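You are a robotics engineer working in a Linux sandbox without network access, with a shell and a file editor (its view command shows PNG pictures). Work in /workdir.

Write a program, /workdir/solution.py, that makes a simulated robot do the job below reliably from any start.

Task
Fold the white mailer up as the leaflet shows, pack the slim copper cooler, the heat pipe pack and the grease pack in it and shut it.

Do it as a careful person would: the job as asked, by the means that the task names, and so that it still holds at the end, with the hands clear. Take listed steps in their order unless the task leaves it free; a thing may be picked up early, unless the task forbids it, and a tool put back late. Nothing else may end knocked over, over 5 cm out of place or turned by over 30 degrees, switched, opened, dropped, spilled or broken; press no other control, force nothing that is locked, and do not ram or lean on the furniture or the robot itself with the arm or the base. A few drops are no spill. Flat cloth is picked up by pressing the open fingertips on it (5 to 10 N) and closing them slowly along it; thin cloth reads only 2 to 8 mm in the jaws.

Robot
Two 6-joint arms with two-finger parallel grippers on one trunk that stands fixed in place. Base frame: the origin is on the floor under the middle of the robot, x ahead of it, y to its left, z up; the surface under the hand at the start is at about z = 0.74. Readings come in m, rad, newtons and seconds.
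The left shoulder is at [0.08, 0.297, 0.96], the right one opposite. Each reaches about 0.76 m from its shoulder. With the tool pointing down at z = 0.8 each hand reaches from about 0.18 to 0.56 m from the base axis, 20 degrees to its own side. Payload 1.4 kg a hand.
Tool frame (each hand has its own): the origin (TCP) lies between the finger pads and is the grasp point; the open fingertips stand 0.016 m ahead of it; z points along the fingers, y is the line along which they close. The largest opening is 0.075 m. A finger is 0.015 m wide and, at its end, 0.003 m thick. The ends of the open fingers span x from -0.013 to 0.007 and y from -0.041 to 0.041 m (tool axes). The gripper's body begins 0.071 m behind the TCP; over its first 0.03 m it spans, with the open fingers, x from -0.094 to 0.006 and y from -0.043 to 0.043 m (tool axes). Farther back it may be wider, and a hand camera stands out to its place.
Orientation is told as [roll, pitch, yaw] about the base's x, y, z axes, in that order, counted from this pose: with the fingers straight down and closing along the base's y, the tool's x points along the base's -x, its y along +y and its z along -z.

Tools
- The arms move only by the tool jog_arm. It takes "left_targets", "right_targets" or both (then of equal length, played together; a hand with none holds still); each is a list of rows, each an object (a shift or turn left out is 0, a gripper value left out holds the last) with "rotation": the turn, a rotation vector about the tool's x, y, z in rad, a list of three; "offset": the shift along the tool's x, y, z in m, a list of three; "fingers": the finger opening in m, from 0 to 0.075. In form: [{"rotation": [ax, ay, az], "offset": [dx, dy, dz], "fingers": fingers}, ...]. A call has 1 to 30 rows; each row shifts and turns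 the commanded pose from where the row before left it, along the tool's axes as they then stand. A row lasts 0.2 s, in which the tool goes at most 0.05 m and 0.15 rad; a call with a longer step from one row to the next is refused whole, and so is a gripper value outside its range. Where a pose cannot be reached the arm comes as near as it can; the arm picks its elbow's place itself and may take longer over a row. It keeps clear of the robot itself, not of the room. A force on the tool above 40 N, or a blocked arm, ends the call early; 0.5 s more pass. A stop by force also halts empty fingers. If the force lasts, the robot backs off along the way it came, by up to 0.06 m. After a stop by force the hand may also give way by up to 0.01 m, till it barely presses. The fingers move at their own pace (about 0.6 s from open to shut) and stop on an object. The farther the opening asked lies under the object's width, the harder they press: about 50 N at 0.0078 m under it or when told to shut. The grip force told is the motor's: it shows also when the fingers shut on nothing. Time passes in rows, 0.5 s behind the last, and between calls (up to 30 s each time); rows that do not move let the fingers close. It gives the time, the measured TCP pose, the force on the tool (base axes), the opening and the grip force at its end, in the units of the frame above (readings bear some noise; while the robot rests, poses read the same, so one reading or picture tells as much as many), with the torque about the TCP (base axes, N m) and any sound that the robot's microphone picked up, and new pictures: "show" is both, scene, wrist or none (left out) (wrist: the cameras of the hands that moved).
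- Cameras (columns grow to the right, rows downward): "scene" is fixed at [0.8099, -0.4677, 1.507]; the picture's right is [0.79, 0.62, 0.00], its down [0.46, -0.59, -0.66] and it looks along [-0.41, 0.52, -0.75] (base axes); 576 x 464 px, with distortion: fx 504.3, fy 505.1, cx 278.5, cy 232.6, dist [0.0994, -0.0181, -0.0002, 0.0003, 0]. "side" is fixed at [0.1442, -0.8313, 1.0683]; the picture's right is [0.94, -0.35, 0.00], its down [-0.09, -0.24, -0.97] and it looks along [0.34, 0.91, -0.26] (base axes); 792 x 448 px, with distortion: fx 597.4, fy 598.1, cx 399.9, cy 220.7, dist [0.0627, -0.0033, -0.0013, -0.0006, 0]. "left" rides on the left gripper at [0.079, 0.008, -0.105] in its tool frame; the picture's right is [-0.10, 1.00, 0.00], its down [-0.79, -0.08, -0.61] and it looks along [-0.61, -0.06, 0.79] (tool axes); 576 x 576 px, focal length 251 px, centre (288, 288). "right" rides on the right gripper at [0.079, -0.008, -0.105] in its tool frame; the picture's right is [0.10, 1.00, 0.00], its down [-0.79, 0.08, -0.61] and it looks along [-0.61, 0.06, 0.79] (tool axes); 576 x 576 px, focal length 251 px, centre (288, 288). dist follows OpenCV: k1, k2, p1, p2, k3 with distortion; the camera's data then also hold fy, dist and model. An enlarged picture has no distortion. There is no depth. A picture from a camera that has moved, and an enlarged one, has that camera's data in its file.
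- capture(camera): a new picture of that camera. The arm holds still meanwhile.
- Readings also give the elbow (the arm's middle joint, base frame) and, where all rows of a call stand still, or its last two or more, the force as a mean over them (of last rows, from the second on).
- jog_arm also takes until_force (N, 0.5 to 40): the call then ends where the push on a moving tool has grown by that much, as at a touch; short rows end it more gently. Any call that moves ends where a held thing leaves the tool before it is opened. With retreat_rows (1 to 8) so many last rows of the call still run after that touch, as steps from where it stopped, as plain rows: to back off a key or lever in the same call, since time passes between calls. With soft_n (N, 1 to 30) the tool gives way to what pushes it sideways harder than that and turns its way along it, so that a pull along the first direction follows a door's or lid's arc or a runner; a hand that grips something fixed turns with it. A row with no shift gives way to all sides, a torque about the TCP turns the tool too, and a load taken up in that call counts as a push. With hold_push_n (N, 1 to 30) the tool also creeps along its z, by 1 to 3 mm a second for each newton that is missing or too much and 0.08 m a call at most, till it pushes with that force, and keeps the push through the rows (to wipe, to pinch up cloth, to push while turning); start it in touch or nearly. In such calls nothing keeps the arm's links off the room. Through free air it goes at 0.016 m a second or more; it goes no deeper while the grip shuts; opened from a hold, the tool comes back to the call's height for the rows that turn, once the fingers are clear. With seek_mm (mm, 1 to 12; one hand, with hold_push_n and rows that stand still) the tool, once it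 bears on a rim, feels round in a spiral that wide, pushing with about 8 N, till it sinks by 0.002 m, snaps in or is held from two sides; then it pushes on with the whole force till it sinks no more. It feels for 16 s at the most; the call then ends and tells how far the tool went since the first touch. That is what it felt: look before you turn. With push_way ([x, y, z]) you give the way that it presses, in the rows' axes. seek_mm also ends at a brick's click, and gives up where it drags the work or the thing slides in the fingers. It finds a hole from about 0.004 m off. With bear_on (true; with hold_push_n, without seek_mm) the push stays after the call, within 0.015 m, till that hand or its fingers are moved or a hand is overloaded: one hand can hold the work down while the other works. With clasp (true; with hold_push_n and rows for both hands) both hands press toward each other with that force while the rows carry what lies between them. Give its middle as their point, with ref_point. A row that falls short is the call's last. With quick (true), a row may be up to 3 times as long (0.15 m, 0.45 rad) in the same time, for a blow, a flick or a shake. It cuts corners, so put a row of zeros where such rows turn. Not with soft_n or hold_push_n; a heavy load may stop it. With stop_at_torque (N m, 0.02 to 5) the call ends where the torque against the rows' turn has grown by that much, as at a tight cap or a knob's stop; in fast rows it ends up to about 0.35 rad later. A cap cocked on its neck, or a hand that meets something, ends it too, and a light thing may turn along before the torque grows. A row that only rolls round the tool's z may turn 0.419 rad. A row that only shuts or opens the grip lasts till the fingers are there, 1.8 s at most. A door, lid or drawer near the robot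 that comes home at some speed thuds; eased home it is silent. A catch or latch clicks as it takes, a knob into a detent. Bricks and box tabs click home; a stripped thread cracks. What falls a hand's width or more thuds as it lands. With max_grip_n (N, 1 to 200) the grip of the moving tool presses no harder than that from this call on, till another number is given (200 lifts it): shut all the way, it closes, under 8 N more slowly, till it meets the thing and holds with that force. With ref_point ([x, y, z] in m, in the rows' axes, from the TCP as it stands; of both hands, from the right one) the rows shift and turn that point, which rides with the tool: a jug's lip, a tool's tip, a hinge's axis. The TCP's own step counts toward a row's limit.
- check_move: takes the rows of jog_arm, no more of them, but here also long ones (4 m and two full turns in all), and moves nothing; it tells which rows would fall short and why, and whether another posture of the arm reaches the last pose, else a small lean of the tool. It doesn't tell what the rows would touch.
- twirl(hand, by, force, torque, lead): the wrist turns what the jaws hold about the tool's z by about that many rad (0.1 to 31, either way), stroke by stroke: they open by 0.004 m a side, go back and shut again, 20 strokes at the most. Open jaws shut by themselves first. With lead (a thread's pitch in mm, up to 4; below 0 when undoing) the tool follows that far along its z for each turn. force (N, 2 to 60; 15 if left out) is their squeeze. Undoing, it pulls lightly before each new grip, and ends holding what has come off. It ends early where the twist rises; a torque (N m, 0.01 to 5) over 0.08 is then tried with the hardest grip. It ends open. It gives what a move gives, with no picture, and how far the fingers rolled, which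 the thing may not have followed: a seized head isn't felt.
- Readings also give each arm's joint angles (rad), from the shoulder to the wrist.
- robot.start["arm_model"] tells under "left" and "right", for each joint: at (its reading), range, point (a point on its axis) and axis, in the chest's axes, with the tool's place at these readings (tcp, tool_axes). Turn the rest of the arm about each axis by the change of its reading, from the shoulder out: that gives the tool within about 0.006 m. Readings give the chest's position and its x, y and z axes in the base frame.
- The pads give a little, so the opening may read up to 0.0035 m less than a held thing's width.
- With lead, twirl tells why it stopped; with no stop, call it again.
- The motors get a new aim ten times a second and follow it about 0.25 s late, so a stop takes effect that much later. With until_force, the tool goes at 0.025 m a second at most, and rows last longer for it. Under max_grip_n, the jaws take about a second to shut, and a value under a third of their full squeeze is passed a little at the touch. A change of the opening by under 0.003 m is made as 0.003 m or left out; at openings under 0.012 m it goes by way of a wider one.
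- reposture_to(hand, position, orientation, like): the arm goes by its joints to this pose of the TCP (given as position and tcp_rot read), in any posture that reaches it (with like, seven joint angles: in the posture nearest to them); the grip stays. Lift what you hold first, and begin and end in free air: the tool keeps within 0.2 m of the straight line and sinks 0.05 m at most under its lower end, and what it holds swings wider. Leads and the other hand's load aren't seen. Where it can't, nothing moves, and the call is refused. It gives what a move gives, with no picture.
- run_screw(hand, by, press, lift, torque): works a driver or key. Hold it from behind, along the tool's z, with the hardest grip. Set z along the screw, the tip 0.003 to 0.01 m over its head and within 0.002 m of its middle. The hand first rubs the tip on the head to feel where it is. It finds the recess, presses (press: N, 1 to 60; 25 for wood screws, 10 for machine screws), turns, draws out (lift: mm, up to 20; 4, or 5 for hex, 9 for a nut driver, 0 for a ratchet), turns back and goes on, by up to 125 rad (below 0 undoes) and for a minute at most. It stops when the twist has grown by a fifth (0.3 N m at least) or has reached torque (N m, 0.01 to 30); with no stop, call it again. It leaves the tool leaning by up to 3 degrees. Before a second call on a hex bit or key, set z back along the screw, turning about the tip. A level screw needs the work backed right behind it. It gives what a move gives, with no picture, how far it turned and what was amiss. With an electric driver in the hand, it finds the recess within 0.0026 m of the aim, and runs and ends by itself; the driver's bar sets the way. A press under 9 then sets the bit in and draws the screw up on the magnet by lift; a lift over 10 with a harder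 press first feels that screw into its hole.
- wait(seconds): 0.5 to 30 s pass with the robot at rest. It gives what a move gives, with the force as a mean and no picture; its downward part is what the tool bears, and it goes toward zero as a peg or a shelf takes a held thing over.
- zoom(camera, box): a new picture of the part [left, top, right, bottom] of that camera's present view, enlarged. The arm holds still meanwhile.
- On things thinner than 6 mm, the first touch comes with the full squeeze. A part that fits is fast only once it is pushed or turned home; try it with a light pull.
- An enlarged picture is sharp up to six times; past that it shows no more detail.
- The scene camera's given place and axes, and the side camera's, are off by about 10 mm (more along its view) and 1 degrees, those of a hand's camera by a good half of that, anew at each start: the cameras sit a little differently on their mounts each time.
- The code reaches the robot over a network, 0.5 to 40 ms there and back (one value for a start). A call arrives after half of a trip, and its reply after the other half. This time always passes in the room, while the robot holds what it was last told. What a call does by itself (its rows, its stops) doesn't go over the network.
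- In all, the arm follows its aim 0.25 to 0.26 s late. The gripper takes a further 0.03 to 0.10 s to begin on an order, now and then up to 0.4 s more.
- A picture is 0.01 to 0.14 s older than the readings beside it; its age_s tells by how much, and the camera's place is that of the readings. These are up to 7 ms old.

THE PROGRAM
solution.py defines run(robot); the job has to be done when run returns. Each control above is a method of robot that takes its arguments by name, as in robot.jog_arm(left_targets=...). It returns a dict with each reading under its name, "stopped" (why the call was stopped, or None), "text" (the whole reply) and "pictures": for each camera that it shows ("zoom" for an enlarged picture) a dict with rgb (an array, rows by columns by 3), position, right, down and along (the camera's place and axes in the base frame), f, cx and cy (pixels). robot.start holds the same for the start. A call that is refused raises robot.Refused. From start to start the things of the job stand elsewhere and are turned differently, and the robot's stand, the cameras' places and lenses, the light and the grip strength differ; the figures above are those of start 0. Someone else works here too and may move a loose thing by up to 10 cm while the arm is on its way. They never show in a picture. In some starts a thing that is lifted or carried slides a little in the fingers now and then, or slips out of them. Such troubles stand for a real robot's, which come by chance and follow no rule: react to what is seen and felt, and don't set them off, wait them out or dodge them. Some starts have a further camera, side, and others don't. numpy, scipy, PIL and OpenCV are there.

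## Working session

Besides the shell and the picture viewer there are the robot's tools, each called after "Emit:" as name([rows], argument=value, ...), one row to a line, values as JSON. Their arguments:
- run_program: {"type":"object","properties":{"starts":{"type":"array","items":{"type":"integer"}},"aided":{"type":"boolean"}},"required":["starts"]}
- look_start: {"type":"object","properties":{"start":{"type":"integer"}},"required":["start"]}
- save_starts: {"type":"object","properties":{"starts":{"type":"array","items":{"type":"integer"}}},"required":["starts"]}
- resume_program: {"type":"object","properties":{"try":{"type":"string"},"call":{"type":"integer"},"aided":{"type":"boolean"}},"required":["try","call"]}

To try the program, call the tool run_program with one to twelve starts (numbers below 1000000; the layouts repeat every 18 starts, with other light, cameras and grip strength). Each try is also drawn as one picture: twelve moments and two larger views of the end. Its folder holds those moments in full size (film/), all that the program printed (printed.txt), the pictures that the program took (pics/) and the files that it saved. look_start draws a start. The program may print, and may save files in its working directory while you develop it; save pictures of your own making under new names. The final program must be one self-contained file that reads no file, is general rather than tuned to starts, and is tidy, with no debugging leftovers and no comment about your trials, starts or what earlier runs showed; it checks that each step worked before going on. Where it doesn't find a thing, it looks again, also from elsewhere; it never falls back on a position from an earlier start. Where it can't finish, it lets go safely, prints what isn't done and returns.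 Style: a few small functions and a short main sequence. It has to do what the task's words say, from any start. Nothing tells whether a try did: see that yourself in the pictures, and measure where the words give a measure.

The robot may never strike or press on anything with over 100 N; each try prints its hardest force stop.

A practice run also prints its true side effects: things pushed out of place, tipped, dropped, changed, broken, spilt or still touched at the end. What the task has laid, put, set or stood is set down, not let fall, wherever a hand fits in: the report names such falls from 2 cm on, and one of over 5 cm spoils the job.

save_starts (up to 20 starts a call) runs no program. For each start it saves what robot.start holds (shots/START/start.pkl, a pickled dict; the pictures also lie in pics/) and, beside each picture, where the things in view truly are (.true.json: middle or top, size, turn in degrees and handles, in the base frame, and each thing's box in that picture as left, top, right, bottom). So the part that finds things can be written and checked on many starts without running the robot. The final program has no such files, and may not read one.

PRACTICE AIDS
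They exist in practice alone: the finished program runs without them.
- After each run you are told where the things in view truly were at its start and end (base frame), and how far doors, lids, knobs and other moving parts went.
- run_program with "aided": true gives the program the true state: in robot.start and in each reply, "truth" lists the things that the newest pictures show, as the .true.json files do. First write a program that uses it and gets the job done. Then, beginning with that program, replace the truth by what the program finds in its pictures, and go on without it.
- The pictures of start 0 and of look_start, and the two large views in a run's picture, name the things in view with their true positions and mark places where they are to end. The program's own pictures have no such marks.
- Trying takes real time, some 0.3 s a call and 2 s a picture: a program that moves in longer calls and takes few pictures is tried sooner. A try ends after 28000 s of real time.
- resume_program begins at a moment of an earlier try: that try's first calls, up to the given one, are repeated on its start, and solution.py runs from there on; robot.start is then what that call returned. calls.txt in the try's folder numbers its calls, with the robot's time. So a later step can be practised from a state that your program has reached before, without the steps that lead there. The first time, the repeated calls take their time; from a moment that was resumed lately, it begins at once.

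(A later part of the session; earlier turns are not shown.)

Emit:
run_program(starts=[19,20,24,26,33,34,28,30], aided=true)

```text
start 19: the program ran to its end; ended at 1056 s after 1087 calls; force stops 0; side effects: none; picture: runs/111_start19/film.png
truly, at the start (base frame, m): white mailer middle [0.445, 0.072, 0.741], turned -66.0 degrees; slim copper cooler middle [0.456, 0.494, 0.748], turned 56.0 degrees; white mailer inside top [0.449, 0.073, 0.743], turned -66.0 degrees; heat pipe pack middle [0.628, -0.268, 0.748], turned 1.0 degrees; grease pack middle [0.463, 0.38, 0.748], turned 34.0 degrees; white mailer left inner wall middle [0.363, 0.256, 0.741], turned to 0.0 degrees (shut 90.0, open 0.0); white mailer left wall top middle [0.378, 0.222, 0.741], turned to 0.0 degrees (shut 90.0, open 0.0); white mailer left outer wall middle [0.393, 0.188, 0.741], turned to -0.0 degrees (shut 90.0, open 0.0); white mailer left front ear middle [0.317, 0.14, 0.741], turned to -0.0 degrees (shut 90.0, open 0.0); white mailer front wall middle [0.363, 0.035, 0.741], turned to 0.0 degrees (shut 90.0, open 0.0); white mailer right front ear middle [0.411, -0.07, 0.741], turned to -0.0 degrees (shut 90.0, open 0.0); white mailer left back ear middle [0.48, 0.213, 0.741], turned to 0.0 degrees (shut 90.0, open 0.0); white mailer right outer wall middle [0.497, -0.045, 0.741], turned to -0.0 degrees (shut 90.0, open 0.0); white mailer back wall middle [0.528, 0.109, 0.741], turned to -0.0 degrees (shut 90.0, open 0.0); white mailer left lid wing middle [0.565, 0.243, 0.741], turned to 0.0 degrees (shut 90.0, open 0.0); white mailer right wall top middle [0.513, -0.079, 0.741], turned to 0.0 degrees (shut 90.0, open 0.0)
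truly, at the end (base frame, m): white mailer middle [0.367, -0.005, 0.741], turned -90.0 degrees; slim copper cooler middle [0.363, 0.001, 0.751], turned -90.0 degrees; white mailer inside top [0.371, -0.005, 0.743], turned -90.0 degrees; heat pipe pack middle [0.36, -0.012, 0.767], turned 91.0 degrees; grease pack middle [0.353, -0.002, 0.783], turned -90.0 degrees; white mailer right wall top middle [0.368, -0.095, 0.809], turned to 93.2 degrees (shut 90.0, open 0.0); white mailer left wall top middle [0.367, 0.086, 0.809], turned to 93.2 degrees (shut 90.0, open 0.0); white mailer right front ear middle [0.336, -0.095, 0.774], turned to 89.5 degrees (shut 90.0, open 0.0); white mailer right lid wing middle [0.37, -0.086, 0.782], turned to 91.0 degrees (shut 90.0, open 0.0); white mailer right outer wall middle [0.368, -0.098, 0.776], turned to 89.6 degrees (shut 90.0, open 0.0); white mailer left lid wing middle [0.368, 0.078, 0.782], turned to 89.1 degrees (shut 90.0, open 0.0); white mailer left front ear middle [0.335, 0.085, 0.774], turned to 89.5 degrees (shut 90.0, open 0.0); white mailer right inner wall middle [0.368, -0.091, 0.776], turned to 86.2 degrees (shut 90.0, open 0.0); white mailer left outer wall middle [0.367, 0.089, 0.776], turned to 89.6 degrees (shut 90.0, open 0.0); white mailer left inner wall middle [0.367, 0.082, 0.776], turned to 86.2 degrees (shut 90.0, open 0.0); white mailer lid middle [0.368, -0.005, 0.807], turned to 91.5 degrees (shut 90.0, open 0.0)
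truly, parts that move: white mailer left inner wall turns from 90 (shut) to 0 (open) degrees: 0 at the start, 0 to 105.9 on the way, 86.2 at the end; white mailer left wall top turns from 90 (shut) to 0 (open) degrees: 0 at the start, -0.1 to 99.1 on the way, 93.2 at the end; white mailer left outer wall turns from 90 (shut) to 0 (open) degrees: -0 at the start, -0.1 to 90.4 on the way, 89.6 at the end; white mailer left front ear turns from 90 (shut) to 0 (open) degrees: -0 at the start, -69.8 to 146.6 on the way, 89.5 at the end; white mailer front wall turns from 90 (shut) to 0 (open) degrees: 0 at the start, 0 to 158.6 on the way, 89.4 at the end; white mailer right front ear turns from 90 (shut) to 0 (open) degrees: -0 at the start, -69.8 to 151.2 on the way, 89.5 at the end; white mailer left back ear turns from 90 (shut) to 0 (open) degrees: 0 at the start, 0 to 159.4 on the way, 89.5 at the end; white mailer right outer wall turns from 90 (shut) to 0 (open) degrees: -0 at the start, -0.1 to 90.4 on the way, 89.6 at the end

start 20: the program ran to its end; ended at 1117 s after 1161 calls; force stops 0; side effects: none; picture: runs/111_start20/film.png
truly, at the start (base frame, m): white mailer middle [0.361, 0.12, 0.741], turned -117.0 degrees; slim copper cooler middle [0.249, 0.358, 0.748], turned -173.0 degrees; white mailer inside top [0.365, 0.118, 0.743], turned -117.0 degrees; heat pipe pack middle [0.463, -0.206, 0.748], turned -147.0 degrees; grease pack middle [0.441, 0.445, 0.748], turned -70.0 degrees; white mailer right wall top middle [0.287, -0.027, 0.741], turned to 0.0 degrees (shut 90.0, open 0.0); white mailer left front ear middle [0.333, 0.263, 0.741], turned to -0.0 degrees (shut 90.0, open 0.0); white mailer right inner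 wall middle [0.271, -0.06, 0.741], turned to 0.0 degrees (shut 90.0, open 0.0); white mailer right outer wall middle [0.304, 0.006, 0.741], turned to -0.0 degrees (shut 90.0, open 0.0); white mailer right front ear middle [0.23, 0.057, 0.741], turned to -0.0 degrees (shut 90.0, open 0.0); white mailer left outer wall middle [0.418, 0.234, 0.741], turned to -0.0 degrees (shut 90.0, open 0.0); white mailer left wall top middle [0.435, 0.267, 0.741], turned to 0.0 degrees (shut 90.0, open 0.0); white mailer right back ear middle [0.389, -0.023, 0.741], turned to 0.0 degrees (shut 90.0, open 0.0); white mailer left inner wall middle [0.451, 0.3, 0.741], turned to 0.0 degrees (shut 90.0, open 0.0); white mailer front wall middle [0.28, 0.16, 0.741], turned to 0.0 degrees (shut 90.0, open 0.0); white mailer left back ear middle [0.492, 0.183, 0.741], turned to 0.0 degrees (shut 90.0, open 0.0)
truly, at the end (base frame, m): white mailer middle [0.38, 0.004, 0.741], turned -93.0 degrees; slim copper cooler middle [0.376, 0.002, 0.751], turned 86.0 degrees; white mailer inside top [0.384, 0.004, 0.743], turned -93.0 degrees; heat pipe pack middle [0.376, 0.001, 0.767], turned -93.0 degrees; grease pack middle [0.372, 0.005, 0.783], turned 87.0 degrees; white mailer left wall top middle [0.385, 0.094, 0.809], turned to 93.1 degrees (shut 90.0, open 0.0); white mailer right wall top middle [0.375, -0.086, 0.809], turned to 93.2 degrees (shut 90.0, open 0.0); white mailer left front ear middle [0.353, 0.096, 0.774], turned to 89.5 degrees (shut 90.0, open 0.0); white mailer left lid wing middle [0.386, 0.085, 0.782], turned to 91.4 degrees (shut 90.0, open 0.0); white mailer right lid wing middle [0.377, -0.078, 0.782], turned to 89.1 degrees (shut 90.0, open 0.0); white mailer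 right front ear middle [0.344, -0.084, 0.774], turned to 89.5 degrees (shut 90.0, open 0.0); white mailer left outer wall middle [0.385, 0.098, 0.776], turned to 89.6 degrees (shut 90.0, open 0.0); white mailer right outer wall middle [0.375, -0.089, 0.776], turned to 89.6 degrees (shut 90.0, open 0.0); white mailer left inner wall middle [0.385, 0.09, 0.776], turned to 86.3 degrees (shut 90.0, open 0.0); white mailer right inner wall middle [0.375, -0.082, 0.776], turned to 86.2 degrees (shut 90.0, open 0.0); white mailer lid middle [0.381, 0.004, 0.807], turned to 91.5 degrees (shut 90.0, open 0.0)
truly, parts that move: white mailer right wall top turns from 90 (shut) to 0 (open) degrees: 0 at the start, 0 to 98.7 on the way, 93.2 at the end; white mailer left front ear turns from 90 (shut) to 0 (open) degrees: -0 at the start, -68.3 to 151.4 on the way, 89.5 at the end; white mailer right inner wall turns from 90 (shut) to 0 (open) degrees: 0 at the start, 0 to 104.2 on the way, 86.2 at the end; white mailer right outer wall turns from 90 (shut) to 0 (open) degrees: -0 at the start, -0.3 to 90.4 on the way, 89.6 at the end; white mailer right front ear turns from 90 (shut) to 0 (open) degrees: -0 at the start, -68.3 to 150.4 on the way, 89.5 at the end; white mailer left outer wall turns from 90 (shut) to 0 (open) degrees: -0 at the start, -0.1 to 90.4 on the way, 89.6 at the end; white mailer left wall top turns from 90 (shut) to 0 (open) degrees: 0 at the start, -0.1 to 99.6 on the way, 93.1 at the end; white mailer right back ear turns from 90 (shut) to 0 (open) degrees: 0 at the start, 0 to 155 on the way, 89.5 at the end

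start 24: the program ran to its end; ended at 1108 s after 1112 calls; force stops 0; side effects: none; picture: runs/111_start24/film.png
truly, at the start (base frame, m): white mailer middle [0.31, -0.023, 0.741], turned -90.0 degrees; slim copper cooler middle [0.554, 0.188, 0.748], turned -9.0 degrees; white mailer inside top [0.314, -0.023, 0.743], turned -90.0 degrees; heat pipe pack middle [0.398, -0.367, 0.748], turned 46.0 degrees; grease pack middle [0.473, 0.328, 0.748], turned 173.0 degrees; white mailer right outer wall middle [0.311, -0.15, 0.741], turned to -0.0 degrees (shut 90.0, open 0.0); white mailer right wall top middle [0.311, -0.188, 0.741], turned to 0.0 degrees (shut 90.0, open 0.0); white mailer right back ear middle [0.4, -0.138, 0.741], turned to 0.0 degrees (shut 90.0, open 0.0); white mailer right front ear middle [0.221, -0.138, 0.741], turned to -0.0 degrees (shut 90.0, open 0.0); white mailer right inner wall middle [0.311, -0.224, 0.741], turned to 0.0 degrees (shut 90.0, open 0.0); white mailer back wall middle [0.401, -0.023, 0.741], turned to -0.0 degrees (shut 90.0, open 0.0); white mailer front wall middle [0.22, -0.023, 0.741], turned to 0.0 degrees (shut 90.0, open 0.0); white mailer right lid wing middle [0.49, -0.13, 0.741], turned to 0.0 degrees (shut 90.0, open 0.0); white mailer lid middle [0.49, -0.022, 0.741], turned to -0.0 degrees (shut 90.0, open 0.0); white mailer left outer wall middle [0.31, 0.105, 0.741], turned to -0.0 degrees (shut 90.0, open 0.0); white mailer left back ear middle [0.399, 0.093, 0.741], turned to 0.0 degrees (shut 90.0, open 0.0)
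truly, at the end (base frame, m): white mailer middle [0.374, 0.002, 0.741], turned -91.0 degrees; slim copper cooler middle [0.369, 0.002, 0.751], turned -91.0 degrees; white mailer inside top [0.378, 0.002, 0.743], turned -91.0 degrees; heat pipe pack middle [0.363, 0.0, 0.767], turned 90.0 degrees; grease pack middle [0.364, 0.002, 0.783], turned 89.0 degrees; white mailer right wall top middle [0.372, -0.088, 0.809], turned to 93.2 degrees (shut 90.0, open 0.0); white mailer left wall top middle [0.376, 0.092, 0.809], turned to 92.9 degrees (shut 90.0, open 0.0); white mailer right lid wing middle [0.374, -0.08, 0.782], turned to 90.1 degrees (shut 90.0, open 0.0); white mailer right front ear middle [0.341, -0.087, 0.774], turned to 89.5 degrees (shut 90.0, open 0.0); white mailer left front ear middle [0.344, 0.093, 0.774], turned to 89.5 degrees (shut 90.0, open 0.0); white mailer right outer wall middle [0.372, -0.091, 0.776], turned to 89.6 degrees (shut 90.0, open 0.0); white mailer left lid wing middle [0.377, 0.083, 0.782], turned to 91.8 degrees (shut 90.0, open 0.0); white mailer right inner wall middle [0.372, -0.084, 0.776], turned to 86.2 degrees (shut 90.0, open 0.0); white mailer left outer wall middle [0.376, 0.096, 0.776], turned to 89.6 degrees (shut 90.0, open 0.0); white mailer left inner wall middle [0.376, 0.088, 0.776], turned to 86.5 degrees (shut 90.0, open 0.0); white mailer lid middle [0.374, 0.002, 0.807], turned to 91.5 degrees (shut 90.0, open 0.0)
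truly, parts that move: white mailer right outer wall turns from 90 (shut) to 0 (open) degrees: -0 at the start, -0.1 to 90.4 on the way, 89.6 at the end; white mailer right wall top turns from 90 (shut) to 0 (open) degrees: 0 at the start, 0 to 99.1 on the way, 93.2 at the end; white mailer right back ear turns from 90 (shut) to 0 (open) degrees: 0 at the start, 0 to 158.3 on the way, 89.5 at the end; white mailer right front ear turns from 90 (shut) to 0 (open) degrees: -0 at the start, -68.9 to 151.3 on the way, 89.5 at the end; white mailer right inner wall turns from 90 (shut) to 0 (open) degrees: 0 at the start, 0 to 110.5 on the way, 86.2 at the end; white mailer back wall turns from 90 (shut) to 0 (open) degrees: -0 at the start, -0.1 to 90.9 on the way, 90.9 at the end; white mailer front wall turns from 90 (shut) to 0 (open) degrees: 0 at the start, 0 to 158.3 on the way, 89.4 at the end; white mailer right lid wing turns from 90 (shut) to 0 (open) degrees: 0 at the start, 0 to 154.4 on the way, 90.1 at the end

start 26: the program ran to its end; ended at 1213 s after 1297 calls; force stops 1, the hardest at 40 N; side effects: none; picture: runs/111_start26/film.png
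truly, at the start (base frame, m): white mailer middle [0.442, -0.104, 0.741], turned -73.0 degrees; slim copper cooler middle [0.593, 0.163, 0.748], turned 162.0 degrees; white mailer inside top [0.446, -0.103, 0.743], turned -73.0 degrees; heat pipe pack middle [0.656, -0.367, 0.748], turned -22.0 degrees; grease pack middle [0.594, 0.268, 0.748], turned -129.0 degrees; white mailer front wall middle [0.356, -0.131, 0.741], turned to 0.0 degrees (shut 90.0, open 0.0); white mailer right front ear middle [0.391, -0.24, 0.741], turned to -0.0 degrees (shut 90.0, open 0.0); white mailer right outer wall middle [0.48, -0.225, 0.741], turned to -0.0 degrees (shut 90.0, open 0.0); white mailer left front ear middle [0.322, -0.021, 0.741], turned to -0.0 degrees (shut 90.0, open 0.0); white mailer right wall top middle [0.491, -0.261, 0.741], turned to 0.0 degrees (shut 90.0, open 0.0); white mailer left outer wall middle [0.404, 0.018, 0.741], turned to -0.0 degrees (shut 90.0, open 0.0); white mailer back wall middle [0.528, -0.077, 0.741], turned to -0.0 degrees (shut 90.0, open 0.0); white mailer right inner wall middle [0.502, -0.296, 0.741], turned to 0.0 degrees (shut 90.0, open 0.0); white mailer right back ear middle [0.561, -0.187, 0.741], turned to 0.0 degrees (shut 90.0, open 0.0); white mailer left wall top middle [0.392, 0.054, 0.741], turned to 0.0 degrees (shut 90.0, open 0.0); white mailer left back ear middle [0.492, 0.033, 0.741], turned to 0.0 degrees (shut 90.0, open 0.0)
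truly, at the end (base frame, m): white mailer middle [0.375, -0.009, 0.741], turned -93.0 degrees; slim copper cooler middle [0.371, -0.006, 0.751], turned 87.0 degrees; white mailer inside top [0.379, -0.01, 0.743], turned -93.0 degrees; heat pipe pack middle [0.369, -0.01, 0.767], turned 89.0 degrees; grease pack middle [0.366, -0.008, 0.783], turned 88.0 degrees; white mailer right wall top middle [0.371, -0.1, 0.809], turned to 93.0 degrees (shut 90.0, open 0.0); white mailer left wall top middle [0.379, 0.081, 0.809], turned to 93.1 degrees (shut 90.0, open 0.0); white mailer right lid wing middle [0.373, -0.091, 0.782], turned to 90.3 degrees (shut 90.0, open 0.0); white mailer right front ear middle [0.34, -0.098, 0.774], turned to 89.5 degrees (shut 90.0, open 0.0); white mailer right outer wall middle [0.371, -0.103, 0.776], turned to 89.6 degrees (shut 90.0, open 0.0); white mailer right inner wall middle [0.372, -0.096, 0.776], turned to 86.4 degrees (shut 90.0, open 0.0); white mailer left front ear middle [0.348, 0.082, 0.774], turned to 89.5 degrees (shut 90.0, open 0.0); white mailer left lid wing middle [0.381, 0.072, 0.782], turned to 91.6 degrees (shut 90.0, open 0.0); white mailer left outer wall middle [0.379, 0.084, 0.776], turned to 89.6 degrees (shut 90.0, open 0.0); white mailer left inner wall middle [0.379, 0.077, 0.776], turned to 86.3 degrees (shut 90.0, open 0.0); white mailer lid middle [0.376, -0.01, 0.807], turned to 91.5 degrees (shut 90.0, open 0.0)
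truly, parts that move: white mailer front wall turns from 90 (shut) to 0 (open) degrees: 0 at the start, 0 to 154.6 on the way, 89.4 at the end; white mailer right front ear turns from 90 (shut) to 0 (open) degrees: -0 at the start, -56.5 to 152 on the way, 89.5 at the end; white mailer right outer wall turns from 90 (shut) to 0 (open) degrees: -0 at the start, -0.1 to 90.4 on the way, 89.6 at the end; white mailer left front ear turns from 90 (shut) to 0 (open) degrees: -0 at the start, -56.5 to 151.3 on the way, 89.5 at the end; white mailer right wall top turns from 90 (shut) to 0 (open) degrees: 0 at the start, -0.1 to 98.1 on the way, 93 at the end; white mailer left outer wall turns from 90 (shut) to 0 (open) degrees: -0 at the start, -0.3 to 90.4 on the way, 89.6 at the end; white mailer back wall turns from 90 (shut) to 0 (open) degrees: -0 at the start, -0 to 91.1 on the way, 90.9 at the end; white mailer right inner wall turns from 90 (shut) to 0 (open) degrees: 0 at the start, 0 to 110.5 on the way, 86.4 at the end

start 33: the program ran to its end; ended at 1101 s after 1182 calls; force stops 1, the hardest at 46 N; side effects: none; picture: runs/111_start33/film.png
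truly, at the start (base frame, m): white mailer middle [0.406, -0.028, 0.741], turned -108.0 degrees; slim copper cooler middle [0.375, 0.226, 0.748], turned -90.0 degrees; white mailer inside top [0.41, -0.029, 0.743], turned -108.0 degrees; heat pipe pack middle [0.506, -0.347, 0.748], turned -95.0 degrees; grease pack middle [0.544, 0.212, 0.748], turned -64.0 degrees; white mailer left front ear middle [0.357, 0.109, 0.741], turned to -0.0 degrees (shut 90.0, open 0.0); white mailer left inner wall middle [0.469, 0.164, 0.741], turned to 0.0 degrees (shut 90.0, open 0.0); white mailer left wall top middle [0.457, 0.129, 0.741], turned to 0.0 degrees (shut 90.0, open 0.0); white mailer left outer wall middle [0.446, 0.093, 0.741], turned to -0.0 degrees (shut 90.0, open 0.0); white mailer right front ear middle [0.286, -0.11, 0.741], turned to -0.0 degrees (shut 90.0, open 0.0); white mailer right wall top middle [0.355, -0.185, 0.741], turned to 0.0 degrees (shut 90.0, open 0.0); white mailer right outer wall middle [0.367, -0.149, 0.741], turned to -0.0 degrees (shut 90.0, open 0.0); white mailer right inner wall middle [0.344, -0.22, 0.741], turned to 0.0 degrees (shut 90.0, open 0.0); white mailer front wall middle [0.321, 0.0, 0.741], turned to 0.0 degrees (shut 90.0, open 0.0); white mailer right back ear middle [0.456, -0.165, 0.741], turned to 0.0 degrees (shut 90.0, open 0.0); white mailer left back ear middle [0.527, 0.054, 0.741], turned to 0.0 degrees (shut 90.0, open 0.0)
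truly, at the end (base frame, m): white mailer middle [0.376, -0.002, 0.741], turned -91.0 degrees; slim copper cooler middle [0.441, 0.397, 0.748], turned 180.0 degrees; white mailer inside top [0.38, -0.002, 0.743], turned -91.0 degrees; heat pipe pack middle [0.506, -0.347, 0.748], turned -95.0 degrees; grease pack middle [0.444, 0.52, 0.748], turned 1.0 degrees; white mailer right inner wall middle [0.373, -0.153, 0.79], turned to 72.1 degrees (shut 90.0, open 0.0); white mailer right wall top middle [0.373, -0.164, 0.758], turned to 30.1 degrees (shut 90.0, open 0.0); white mailer right front ear middle [0.32, -0.111, 0.777], turned to 35.5 degrees (shut 90.0, open 0.0); white mailer left inner wall middle [0.38, 0.199, 0.747], turned to 8.2 degrees (shut 90.0, open 0.0); white mailer left wall top middle [0.379, 0.163, 0.742], turned to -0.3 degrees (shut 90.0, open 0.0); white mailer left front ear middle [0.334, 0.091, 0.781], turned to 86.3 degrees (shut 90.0, open 0.0); white mailer right outer wall middle [0.373, -0.128, 0.748], turned to 11.6 degrees (shut 90.0, open 0.0); white mailer left outer wall middle [0.379, 0.126, 0.742], turned to 0.4 degrees (shut 90.0, open 0.0); white mailer right back ear middle [0.435, -0.093, 0.782], turned to 89.9 degrees (shut 90.0, open 0.0); white mailer left back ear middle [0.439, 0.087, 0.782], turned to 90.8 degrees (shut 90.0, open 0.0); white mailer right lid wing middle [0.516, -0.112, 0.83], turned to 1.1 degrees (shut 90.0, open 0.0)
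truly, parts that move: white mailer left front ear turns from 90 (shut) to 0 (open) degrees: -0 at the start, -49 to 149.6 on the way, 86.3 at the end; white mailer left inner wall turns from 90 (shut) to 0 (open) degrees: 0 at the start, 0 to 26.4 on the way, 8.2 at the end; white mailer left wall top turns from 90 (shut) to 0 (open) degrees: 0 at the start, -0.3 to 6 on the way, -0.3 at the end; white mailer left outer wall turns from 90 (shut) to 0 (open) degrees: -0 at the start, -0.1 to 2.1 on the way, 0.4 at the end; white mailer right front ear turns from 90 (shut) to 0 (open) degrees: -0 at the start, -49 to 130.7 on the way, 35.5 at the end; white mailer right wall top turns from 90 (shut) to 0 (open) degrees: 0 at the start, -0.1 to 58.2 on the way, 30.1 at the end; white mailer right outer wall turns from 90 (shut) to 0 (open) degrees: -0 at the start, -0.1 to 90.4 on the way, 11.6 at the end; white mailer right inner wall turns from 90 (shut) to 0 (open) degrees: 0 at the start, 0 to 130.4 on the way, 72.1 at the end

start 34: the program ran to its end; ended at 1005 s after 1033 calls; force stops 0; side effects: none; picture: runs/111_start34/film.png
truly, at the start (base frame, m): white mailer middle [0.364, 0.011, 0.741], turned -128.0 degrees; slim copper cooler middle [0.664, 0.292, 0.748], turned -171.0 degrees; white mailer inside top [0.367, 0.008, 0.743], turned -128.0 degrees; heat pipe pack middle [0.586, -0.291, 0.748], turned -27.0 degrees; grease pack middle [0.48, 0.293, 0.748], turned -176.0 degrees; white mailer right outer wall middle [0.286, -0.09, 0.741], turned to -0.0 degrees (shut 90.0, open 0.0); white mailer right back ear middle [0.364, -0.135, 0.741], turned to 0.0 degrees (shut 90.0, open 0.0); white mailer right wall top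 middle [0.263, -0.119, 0.741], turned to 0.0 degrees (shut 90.0, open 0.0); white mailer right inner wall middle [0.24, -0.149, 0.741], turned to 0.0 degrees (shut 90.0, open 0.0); white mailer right front ear middle [0.223, -0.026, 0.741], turned to -0.0 degrees (shut 90.0, open 0.0); white mailer back wall middle [0.435, -0.045, 0.741], turned to -0.0 degrees (shut 90.0, open 0.0); white mailer right lid wing middle [0.44, -0.184, 0.741], turned to 0.0 degrees (shut 90.0, open 0.0); white mailer front wall middle [0.292, 0.066, 0.741], turned to 0.0 degrees (shut 90.0, open 0.0); white mailer lid middle [0.505, -0.099, 0.741], turned to -0.0 degrees (shut 90.0, open 0.0); white mailer left back ear middle [0.505, 0.047, 0.741], turned to 0.0 degrees (shut 90.0, open 0.0); white mailer left outer wall middle [0.442, 0.112, 0.741], turned to -0.0 degrees (shut 90.0, open 0.0)
truly, at the end (base frame, m): white mailer middle [0.376, 0.001, 0.741], turned -96.0 degrees; slim copper cooler middle [0.376, 0.013, 0.751], turned 86.0 degrees; white mailer inside top [0.38, 0.001, 0.743], turned -96.0 degrees; heat pipe pack middle [0.369, 0.0, 0.767], turned 86.0 degrees; grease pack middle [0.366, 0.003, 0.783], turned 85.0 degrees; white mailer right wall top middle [0.367, -0.088, 0.809], turned to 93.0 degrees (shut 90.0, open 0.0); white mailer left wall top middle [0.385, 0.091, 0.809], turned to 93.4 degrees (shut 90.0, open 0.0); white mailer right lid wing middle [0.37, -0.081, 0.782], turned to 89.4 degrees (shut 90.0, open 0.0); white mailer left front ear middle [0.353, 0.094, 0.774], turned to 89.5 degrees (shut 90.0, open 0.0); white mailer right front ear middle [0.336, -0.085, 0.774], turned to 89.5 degrees (shut 90.0, open 0.0); white mailer left lid wing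 middle [0.386, 0.082, 0.782], turned to 92.0 degrees (shut 90.0, open 0.0); white mailer right outer wall middle [0.367, -0.092, 0.776], turned to 89.6 degrees (shut 90.0, open 0.0); white mailer right inner wall middle [0.368, -0.085, 0.776], turned to 86.4 degrees (shut 90.0, open 0.0); white mailer left outer wall middle [0.385, 0.095, 0.776], turned to 89.6 degrees (shut 90.0, open 0.0); white mailer left inner wall middle [0.384, 0.087, 0.776], turned to 86.0 degrees (shut 90.0, open 0.0); white mailer right back ear middle [0.398, -0.091, 0.774], turned to 89.5 degrees (shut 90.0, open 0.0)
truly, parts that move: white mailer right outer wall turns from 90 (shut) to 0 (open) degrees: -0 at the start, -0.1 to 90.4 on the way, 89.6 at the end; white mailer right back ear turns from 90 (shut) to 0 (open) degrees: 0 at the start, 0 to 158.7 on the way, 89.5 at the end; white mailer right wall top turns from 90 (shut) to 0 (open) degrees: 0 at the start, -0.1 to 98.3 on the way, 93 at the end; white mailer right inner wall turns from 90 (shut) to 0 (open) degrees: 0 at the start, 0 to 110.6 on the way, 86.4 at the end; white mailer right front ear turns from 90 (shut) to 0 (open) degrees: -0 at the start, -69.1 to 150.7 on the way, 89.5 at the end; white mailer back wall turns from 90 (shut) to 0 (open) degrees: -0 at the start, -0 to 91.1 on the way, 90.9 at the end; white mailer right lid wing turns from 90 (shut) to 0 (open) degrees: 0 at the start, -0.3 to 153.4 on the way, 89.4 at the end; white mailer front wall turns from 90 (shut) to 0 (open) degrees: 0 at the start, 0 to 158.4 on the way, 89.4 at the end

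start 28: the program ran to its end; ended at 1101 s after 1123 calls; force stops 0; side effects: none; picture: runs/111_start28/film.png
truly, at the start (base frame, m): white mailer middle [0.441, 0.051, 0.741], turned -139.0 degrees; slim copper cooler middle [0.525, 0.319, 0.748], turned 169.0 degrees; white mailer inside top [0.443, 0.048, 0.743], turned -139.0 degrees; heat pipe pack middle [0.5, -0.34, 0.748], turned -53.0 degrees; grease pack middle [0.369, 0.236, 0.748], turned 60.0 degrees; white mailer right inner wall middle [0.289, -0.082, 0.741], turned to 0.0 degrees (shut 90.0, open 0.0); white mailer right wall top middle [0.317, -0.058, 0.741], turned to -0.0 degrees (shut 90.0, open 0.0); white mailer right outer wall middle [0.345, -0.033, 0.741], turned to -0.0 degrees (shut 90.0, open 0.0); white mailer right front ear middle [0.295, 0.042, 0.741], turned to -0.0 degrees (shut 90.0, open 0.0); white mailer front wall middle [0.381, 0.119, 0.741], turned to 0.0 degrees (shut 90.0, open 0.0); white mailer right back ear middle [0.413, -0.092, 0.741], turned to 0.0 degrees (shut 90.0, open 0.0); white mailer left front ear middle [0.468, 0.194, 0.741], turned to -0.0 degrees (shut 90.0, open 0.0); white mailer right lid wing middle [0.479, -0.155, 0.741], turned to 0.0 degrees (shut 90.0, open 0.0); white mailer back wall middle [0.5, -0.017, 0.741], turned to -0.0 degrees (shut 90.0, open 0.0); white mailer left outer wall middle [0.536, 0.135, 0.741], turned to -0.0 degrees (shut 90.0, open 0.0); white mailer left wall top middle [0.564, 0.16, 0.741], turned to 0.0 degrees (shut 90.0, open 0.0)
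truly, at the end (base frame, m): white mailer middle [0.362, 0.002, 0.741], turned -91.0 degrees; slim copper cooler middle [0.357, 0.003, 0.751], turned 88.0 degrees; white mailer inside top [0.366, 0.002, 0.743], turned -91.0 degrees; heat pipe pack middle [0.355, 0.001, 0.767], turned 90.0 degrees; grease pack middle [0.348, 0.001, 0.783], turned 89.0 degrees; white mailer right wall top middle [0.361, -0.088, 0.809], turned to 93.0 degrees (shut 90.0, open 0.0); white mailer left wall top middle [0.363, 0.092, 0.809], turned to 93.1 degrees (shut 90.0, open 0.0); white mailer right lid wing middle [0.363, -0.08, 0.782], turned to 89.9 degrees (shut 90.0, open 0.0); white mailer right front ear middle [0.329, -0.088, 0.774], turned to 89.5 degrees (shut 90.0, open 0.0); white mailer right outer wall middle [0.361, -0.091, 0.776], turned to 89.6 degrees (shut 90.0, open 0.0); white mailer left lid wing middle [0.365, 0.084, 0.782], turned to 91.3 degrees (shut 90.0, open 0.0); white mailer left front ear middle [0.331, 0.093, 0.774], turned to 89.5 degrees (shut 90.0, open 0.0); white mailer right inner wall middle [0.361, -0.084, 0.776], turned to 86.4 degrees (shut 90.0, open 0.0); white mailer left outer wall middle [0.363, 0.096, 0.776], turned to 89.6 degrees (shut 90.0, open 0.0); white mailer left inner wall middle [0.363, 0.089, 0.776], turned to 86.3 degrees (shut 90.0, open 0.0); white mailer right back ear middle [0.392, -0.088, 0.774], turned to 89.5 degrees (shut 90.0, open 0.0)
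truly, parts that move: white mailer right inner wall turns from 90 (shut) to 0 (open) degrees: 0 at the start, 0 to 111 on the way, 86.4 at the end; white mailer right wall top turns from 90 (shut) to 0 (open) degrees: -0 at the start, -0.7 to 98.1 on the way, 93 at the end; white mailer right outer wall turns from 90 (shut) to 0 (open) degrees: -0 at the start, -0.1 to 90.4 on the way, 89.6 at the end; white mailer right front ear turns from 90 (shut) to 0 (open) degrees: -0 at the start, -70.4 to 151.4 on the way, 89.5 at the end; white mailer front wall turns from 90 (shut) to 0 (open) degrees: 0 at the start, 0 to 158.8 on the way, 89.4 at the end; white mailer right back ear turns from 90 (shut) to 0 (open) degrees: 0 at the start, 0 to 157.1 on the way, 89.5 at the end; white mailer left front ear turns from 90 (shut) to 0 (open) degrees: -0 at the start, -70.4 to 150 on the way, 89.5 at the end; white mailer right lid wing turns from 90 (shut) to 0 (open) degrees: 0 at the start, 0 to 154.2 on the way, 89.9 at the end

start 30: the program ran to its end; ended at 1224 s after 1240 calls; force stops 0; side effects: none; picture: runs/111_start30/film.png
truly, at the start (base frame, m): white mailer middle [0.473, -0.092, 0.741], turned 5.0 degrees; slim copper cooler middle [0.35, 0.232, 0.748], turned 120.0 degrees; white mailer inside top [0.473, -0.088, 0.743], turned 5.0 degrees; heat pipe pack middle [0.487, -0.336, 0.748], turned 19.0 degrees; grease pack middle [0.586, 0.291, 0.748], turned -166.0 degrees; white mailer left front ear middle [0.366, -0.19, 0.741], turned to -0.0 degrees (shut 90.0, open 0.0); white mailer left lid wing middle [0.352, 0.078, 0.741], turned to 0.0 degrees (shut 90.0, open 0.0); white mailer left outer wall middle [0.346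, -0.103, 0.741], turned to -0.0 degrees (shut 90.0, open 0.0); white mailer tuck flap middle [0.452, 0.172, 0.741], turned to -0.0 degrees (shut 90.0, open 0.0); white mailer left wall top middle [0.309, -0.106, 0.741], turned to -0.0 degrees (shut 90.0, open 0.0); white mailer left inner wall middle [0.272, -0.109, 0.741], turned to -0.0 degrees (shut 90.0, open 0.0); white mailer lid middle [0.459, 0.087, 0.741], turned to -0.0 degrees (shut 90.0, open 0.0); white mailer front wall middle [0.48, -0.182, 0.741], turned to 0.0 degrees (shut 90.0, open 0.0); white mailer left back ear middle [0.351, -0.013, 0.741], turned to 0.0 degrees (shut 90.0, open 0.0); white mailer back wall middle [0.466, -0.002, 0.741], turned to -0.0 degrees (shut 90.0, open 0.0); white mailer right lid wing middle [0.565, 0.095, 0.741], turned to 0.0 degrees (shut 90.0, open 0.0)
truly, at the end (base frame, m): white mailer middle [0.357, -0.009, 0.741], turned -95.0 degrees; slim copper cooler middle [0.357, -0.012, 0.751], turned 86.0 degrees; white mailer inside top [0.361, -0.01, 0.743], turned -95.0 degrees; heat pipe pack middle [0.349, -0.011, 0.767], turned 85.0 degrees; grease pack middle [0.343, -0.007, 0.783], turned 85.0 degrees; white mailer right wall top middle [0.349, -0.099, 0.809], turned to 93.0 degrees (shut 90.0, open 0.0); white mailer left wall top middle [0.364, 0.081, 0.809], turned to 93.1 degrees (shut 90.0, open 0.0); white mailer right lid wing middle [0.351, -0.091, 0.782], turned to 90.3 degrees (shut 90.0, open 0.0); white mailer right front ear middle [0.317, -0.096, 0.774], turned to 89.5 degrees (shut 90.0, open 0.0); white mailer left front ear middle [0.333, 0.083, 0.774], turned to 89.5 degrees (shut 90.0, open 0.0); white mailer right outer wall middle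 [0.349, -0.102, 0.776], turned to 89.6 degrees (shut 90.0, open 0.0); white mailer left lid wing middle [0.365, 0.072, 0.782], turned to 90.4 degrees (shut 90.0, open 0.0); white mailer right inner wall middle [0.349, -0.095, 0.776], turned to 86.4 degrees (shut 90.0, open 0.0); white mailer left outer wall middle [0.364, 0.084, 0.776], turned to 89.6 degrees (shut 90.0, open 0.0); white mailer left inner wall middle [0.364, 0.077, 0.776], turned to 86.3 degrees (shut 90.0, open 0.0); white mailer lid middle [0.357, -0.009, 0.807], turned to 91.5 degrees (shut 90.0, open 0.0)
truly, parts that move: white mailer left front ear turns from 90 (shut) to 0 (open) degrees: -0 at the start, -68.2 to 149.3 on the way, 89.5 at the end; white mailer left lid wing turns from 90 (shut) to 0 (open) degrees: 0 at the start, -0.3 to 155.1 on the way, 90.4 at the end; white mailer left outer wall turns from 90 (shut) to 0 (open) degrees: -0 at the start, -0.1 to 90.4 on the way, 89.6 at the end; white mailer tuck flap turns from 90 (shut) to 0 (open) degrees: -0 at the start, -22.5 to 121.9 on the way, 88.1 at the end; white mailer left wall top turns from 90 (shut) to 0 (open) degrees: -0 at the start, -0.1 to 99.7 on the way, 93.1 at the end; white mailer left inner wall turns from 90 (shut) to 0 (open) degrees: -0 at the start, -0 to 110 on the way, 86.3 at the end; white mailer lid turns from 90 (shut) to 0 (open) degrees: -0 at the start, -68.6 to 91.5 on the way, 91.5 at the end; white mailer front wall turns from 90 (shut) to 0 (open) degrees: 0 at the start, 0 to 158.1 on the way, 89.4 at the end
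```

```bash
cd /workdir/dev; python su.py 111 | cut -c1-200
```

```text
111_start19 t 1056 cmin 76 tint 5396 1829 1096 {'Fl': '57', 'w+': '91', 'w-': '89', 'L': '-41'}
  strokes 4 finds 6 t 165 at [ -2.3 368.4 1. ] err [-3.3 -2.6 -0. ] c=120 edge 268.0
  n27  off [('L', '92', '84')]
  DONE
  last n27 t=1056 inspect at [2.3 365.1 0.5] err [-2.7 -1.9 0.5] L=92/84 c=157
111_start20 t 1117 cmin 60 tint 5197 1810 932 {'Fl': '55', 'w+': '90', 'w-': '92', 'L': '-38'}
  strokes 4 finds 7 t 186 at [ 0.4 357.1 -0.1] err [ 3.4 -14.9 -0.1] c=114 edge 156.0
    n06 t=286 inspect at [-0.5 355.6 -0.3] err [4.5 -15.4 -0.3] be-=5/5 c=166
    n07 t=318 inspect at [0.8 355.5 -0.5] err [3.8 -15.5 -0.5] be-=16/16 c=162
    n08 t=352 inspect at [0.5 355.7 -0.5] err [4.5 -15.3 -0.5] be-=92/93 c=166
  n17  off [('o+', '90', '82')]
  DONE
  last n28 t=1117 inspect at [0.6 364.9 -3.6] err [4.6 -15.1 -0.6] L=92/85 c=154
111_start24 t 1108 cmin 51 tint 6980 2004 1553 {'Fl': '56', 'w+': '90', 'w-': '92', 'L': '-40'}
  strokes 2 finds 7 t 152 at [ -1.2 367.2 -0.1] err [ 4.8 -4.8 -0.1] c=101 edge 168.0
    n09 t=355 inspect at [-6.8 366.3 -0.3] err [5.2 -4.7 -0.3] c=166
    n10 t=388 inspect at [-6.4 366.4 -0.2] err [4.6 -4.6 -0.2] i-=9/9 c=164
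    n11 t=426 inspect at [-2.6 357.5 -1.2] err [5.4 -4.5 -0.2] F=5/5 c=170
    n12 t=463 inspect at [-2.5 356.7 -1.3] err [4.5 -5.3 -0.3] F=16/15 c=166
    n13 t=507 inspect at [-2.2 356.9 -1.3] err [4.8 -5.1 -0.3] F=92/92 fe+=-36/-35 fe-=-36/-35 c=146
  n29  off [('L', '92', '83')]
  DONE
  last n29 t=1108 inspect at [4.3 369.5 -1.3] err [6.3 -4.5 -0.3] L=92/83 c=150
111_start26 t 1212 cmin 54 tint 5525 1922 1048 {'Fl': '56', 'w+': '90', 'w-': '92', 'L': '-39'}
  strokes 3 finds 7 t 166 at [ 0.2 369. 0.2] err [ -1.8 -10. 0.2] c=101 edge 264.0
    n04 t=201 inspect at [1.7 368.2 -0.1] err [-1.3 -10.8 -0.1] be+=4/3 c=142
    n05 t=231 inspect at [2.4 368.1 -0.2] err [-1.6 -10.9 -0.2] be+=14/14 c=140
    n06 t=265 inspect at [2.5 368.4 -0.2] err [-1.5 -10.6 -0.2] be+=92/93 c=146
    n07 t=295 inspect at [6.4 367.2 -0.5] err [-0.6 -10.8 0.5] be-=5/5 c=150
    n08 t=326 inspect at [6.1 367.2 -0.4] err [0.1 -10.8 0.6] be-=16/16 c=143
    n09 t=360 inspect at [5.8 368. -0.4] err [-0.2 -10. 0.6] be-=93/93 c=155
  TROUBLE ('stopped in row 16 (left hand): the force on the tool passed its limit at 40 N (the readings are from..stop)',) <loosen_side:1249 work_at:1158 <lambda>:1249 prise:1201 after_stop:423>
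    n11 t=428 inspect at [5.1 368.7 -0.1] err [-0.9 -10.3 -0.1] c=154
    n12 t=459 inspect at [6.5 368. -0.1] err [-0.5 -11. -0.1] i-=11/11 c=152
  STOP stopped in row 13 (left hand): the held thing left the tool <fold_side:1450 work_at:1158 action:1441 roll:1414> [0.5, 0.3, 2.0] [-0.8, -1.3, 2.9]
  STOP stopped in row 5 (left hand): the held thing left the tool <pack:1130 pick:1074 lift:1056> [0.8, 0.4, -0.9] [0.0, 0.1, -0.1]
    find slim c v1 s=0.82 [-401. 424. 90.] err [-2. -10. 0.]
    find slim c v8 s=0.91 [-407.5 432.5 94.5] err [-0.5 -9.5 -0.5]
    find slim c v1 s=0.86 [-411.5 433.5 95.5] err [-4.5 -8.5 0.5]
    find slim c v8 s=0.91 [-407.5 431. 94.5] err [-0.5 -11. -0.5]
    find slim c v1 s=0.85 [-411.5 434. 94.5] err [-4.5 -8. -0.5]
    n27 t=1023 inspect at [7.6 370.9 1.] err [0.6 -10.1 1.] c=119
    find heat p v1 s=0.68 [364.5 658. 68.5] err [-2.5 2. 0.5]
    find heat p v8 s=0.61 [357. 571. 65.5] err [-1. -8. -0.5]
    find heat p v1 s=0.82 [355.5 573. 65.5] err [-2.5 -6. -0.5]
    n30 t=1101 inspect at [7.8 371.5 0.8] err [0.8 -9.5 0.8] c=113
  DONE
  last n33 t=1212 inspect at [10.4 365.8 -2.5] err [1.4 -9.2 0.5] L=92/85 c=169
111_start28 t 1101 cmin 64 tint 5353 1963 1117 {'Fl': '57', 'w+': '90', 'w-': '91', 'L': '-41'}
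  strokes 4 finds 7 t 192 at [ -0.6 368.4 -0.2] err [-1.6 2.4 -0.2] c=103 edge 272.0
  STOP stopped in row 13 (right hand): the held thing left the tool <fold_side:1450 work_at:1158 action:1441 roll:1414> [-0.3, 0.2, 1.4] [-1.1, -0.1, 0.1]
  n29  off [('L', '92', '84')]
  DONE
  last n29 t=1101 inspect at [-3.2 365.3 -0.6] err [-1.2 3.3 0.4] L=92/84 c=168
111_start30 t 1224 cmin 34 tint 7237 1868 3187 {'Fl': '56', 'w+': '90', 'w-': '90', 'L': '-39'}
  strokes 5 finds 7 t 210 at [ 0.1 369.7 1.3] err [-2.9 7.7 0.3] c=113 edge 280.0
  TROUBLE ('the mailer was lost from sight',) <fold_side:1450 work_at:1158 action:1437 steady_for:1432 inspect:877>
  n16  off [('B', '90', '82'), ('o+', '90', '80')]
  TROUBLE ('the mailer was lost from sight',) <fold_side:1450 work_at:1158 action:1437 steady_for:1432 inspect:877>
  n20  off [('o+', '90', '79')]
    n16 t=686 inspect at [-4.7 377.2 2.] err [-3.7 8.2 1.] B=90/82 F=88/92 i+=99/90 o+=90/80 t+=81/90 c=34
    n17 t=704 inspect at [-1.6 376.2 1.8] err [-1.6 8.2 0.8] i+=98/90 t+=81/90 c=93
    n18 t=738 inspect at [-4. 376.3 1.9] err [-3. 7.3 0.9] i+=99/90 t+=81/90 c=36
    n19 t=755 inspect at [-0.3 375.9 1.9] err [-1.3 7.9 0.9] i+=98/90 t+=81/90 c=87
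    n20 t=776 inspect at [-3.3 375. 1.6] err [-3.3 8. 0.6] i+=99/90 o+=90/79 t+=81/90 c=50
    n21 t=826 inspect at [2.3 376.4 1.6] err [0.3 8.4 0.6] fe-=90/90 i-=98/90 o-=90/88 t+=81/91 t-=81/90 c=65
  n24  off [('Fl', '56', '67')]
  n26  off [('Fl', '56', '70')]
  n28  off [('Fl', '56', '78')]
  n30  off [('Fl', '56', '79')]
  TROUBLE ('the hand is held up',) <shut:1580 work_at:1158 action:1572 tuck_in:1563>
  n31  off [('Fl', '63', '51')]
    n31 t=1158 inspect at [2.4 374.1 1.] err [-2.6 8.1 -0.] Fl=63/51 L=5/9 c=99
    n32 t=1224 inspect at [8.9 365.3 -4.5] err [-0.1 8.3 0.5] L=92/86 c=154
  DONE
  last n32 t=1224 inspect at [8.9 365.3 -4.5] err [-0.1 8.3 0.5] L=92/86 c=154
111_start33 t 731 cmin 17 tint {}
  strokes 4 finds 8 t 208 at [ 0.7 365.5 -1.1] err [ -1.3 -10.5 -0.1] c=114 edge 212.0
    n11 t=444 inspect at [4.4 355.8 -2.5] err [-0.6 -11.2 0.5] F=4/5 c=182
    n12 t=481 inspect at [7.8 347.2 -3.9] err [-1.2 -10.8 0.1] c=174
    n13 t=546 inspect at [-1. 371.8 0.4] err [-1. -11.2 0.4] c=178
    n14 t=582 inspect at [-1. 371.3 0.4] err [-1. -10.7 0.4] F=16/16 c=175
    n15 t=624 inspect at [1.5 377.5 4.] err [-1.5 -11.5 0.] F=88/89 fe+=-22/-23 fe-=-22/-23 c=142
  n16  off [('fe+', '75', '87')]
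  n17  off [('F', '84', '74'), ('fe+', '75', '87')]
  n18  off [('fe+', '75', '84')]
  TROUBLE ('stopped in row 9 (right hand): the force on the tool passed its limit at 46 N (the readings are from.. stop)',) <fold_side:1450 work_at:1158 action:1443 straddle:1422 after_stop:423>
  TROUBLE ('the jaws missed the card',) <fold_side:1450 work_at:1158 action:1437 steady_for:1428 raise_back_wall:1344 pinch:1317>
  TROUBLE ('the mailer was lost from sight',) <fold_side:1450 work_at:1158 action:1437 steady_for:1432 inspect:877>
  n22  off [('B', '69', '90'), ('fe-', '86', '96')]
  n23  off [('fe+', '75', '84')]
  TROUBLE ('the jaws missed the card',) <fold_side:1450 work_at:1158 action:1437 steady_for:1428 raise_back_wall:1344 pinch:1317>
  n24  off [('fe+', '75', '84')]
  n25  off [('B', '52', '90'), ('fe+', '70', '83')]
  n26  off [('fe+', '36', '85'), ('fe-', '86', '95')]
  TROUBLE ('the card would not stay folded',) <fold_side:1450 work_at:1168>
  FAILED fold the back wall and the right side Trouble('the card would not stay folded') ['fold_side:1450', 'work_at:1168']
    n19 t=778 inspect at [-2.2 373.6 -0.1] err [-1.2 -11.4 -0.1] B=89/87 c=84
    n20 t=836 inspect at [-8.8 384.5 3.9] err [-0.8 -9.5 0.9] F=82/81 fe+=80/85 i+=70/57 o+=51/50 t+=31/87 c=105
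    n21 t=868 inspect at [-18.3 416.7 15.] err [-1.3 -9.3 1.] i+=70/55 t+=32/72 c=98
    n22 t=920 inspect at [31.7 325. -2.] err [37.7 -13. 1.] B=69/90 fe-=86/96 i+=69/59 t+=30/76 c=17
    n23 t=937 inspect at [-7.2 326.3 -3.3] err [-0.2 -10.7 0.7] fe+=75/84 o+=40/39 t+=30/53 c=126
    n24 t=976 inspect at [-75.6 333.3 -5.1] err [-0.6 -10.7 -0.1] B=42/41 be+=72/74 fe+=75/84 i+=58/52 o+=12/11 t+=24/37 c=114
    n25 t=1017 inspect at [0.7 368.6 -1.5] err [-0.3 -5.4 -1.5] B=52/90 fe+=70/83 i+=58/47 t+=24/38 c=84
    n26 t=1101 inspect at [2. 364.3 -1.1] err [-0. -11.7 -0.1] F=70/71 be+=90/83 fe+=36/85 fe-=86/95 i+=72/73 t+=30/78 c=100
  last n26 t=1101 inspect at [2. 364.3 -1.1] err [-0. -11.7 -0.1] F=70/71 be+=90/83 fe+=36/85 fe-=86/95 i+=72/73 t+=3
111_start34 t 1005 cmin 58 tint 4937 1803 775 {'Fl': '55', 'w+': '89', 'w-': '92', 'L': '-39'}
  strokes 3 finds 6 t 146 at [ 1.1 365.5 -2.3] err [ 2.1 -8.5 -0.3] c=114 edge 212.0
  n21  off [('w+', '89', '81')]
  n23  off [('w+', '89', '79')]
  n25  off [('w+', '89', '79')]
  n26  off [('L', '92', '84'), ('w+', '89', '76')]
  DONE
  last n26 t=1005 inspect at [1.6 368.4 -5.7] err [2.6 -7.6 0.3] L=92/84 w+=89/76 c=167
```

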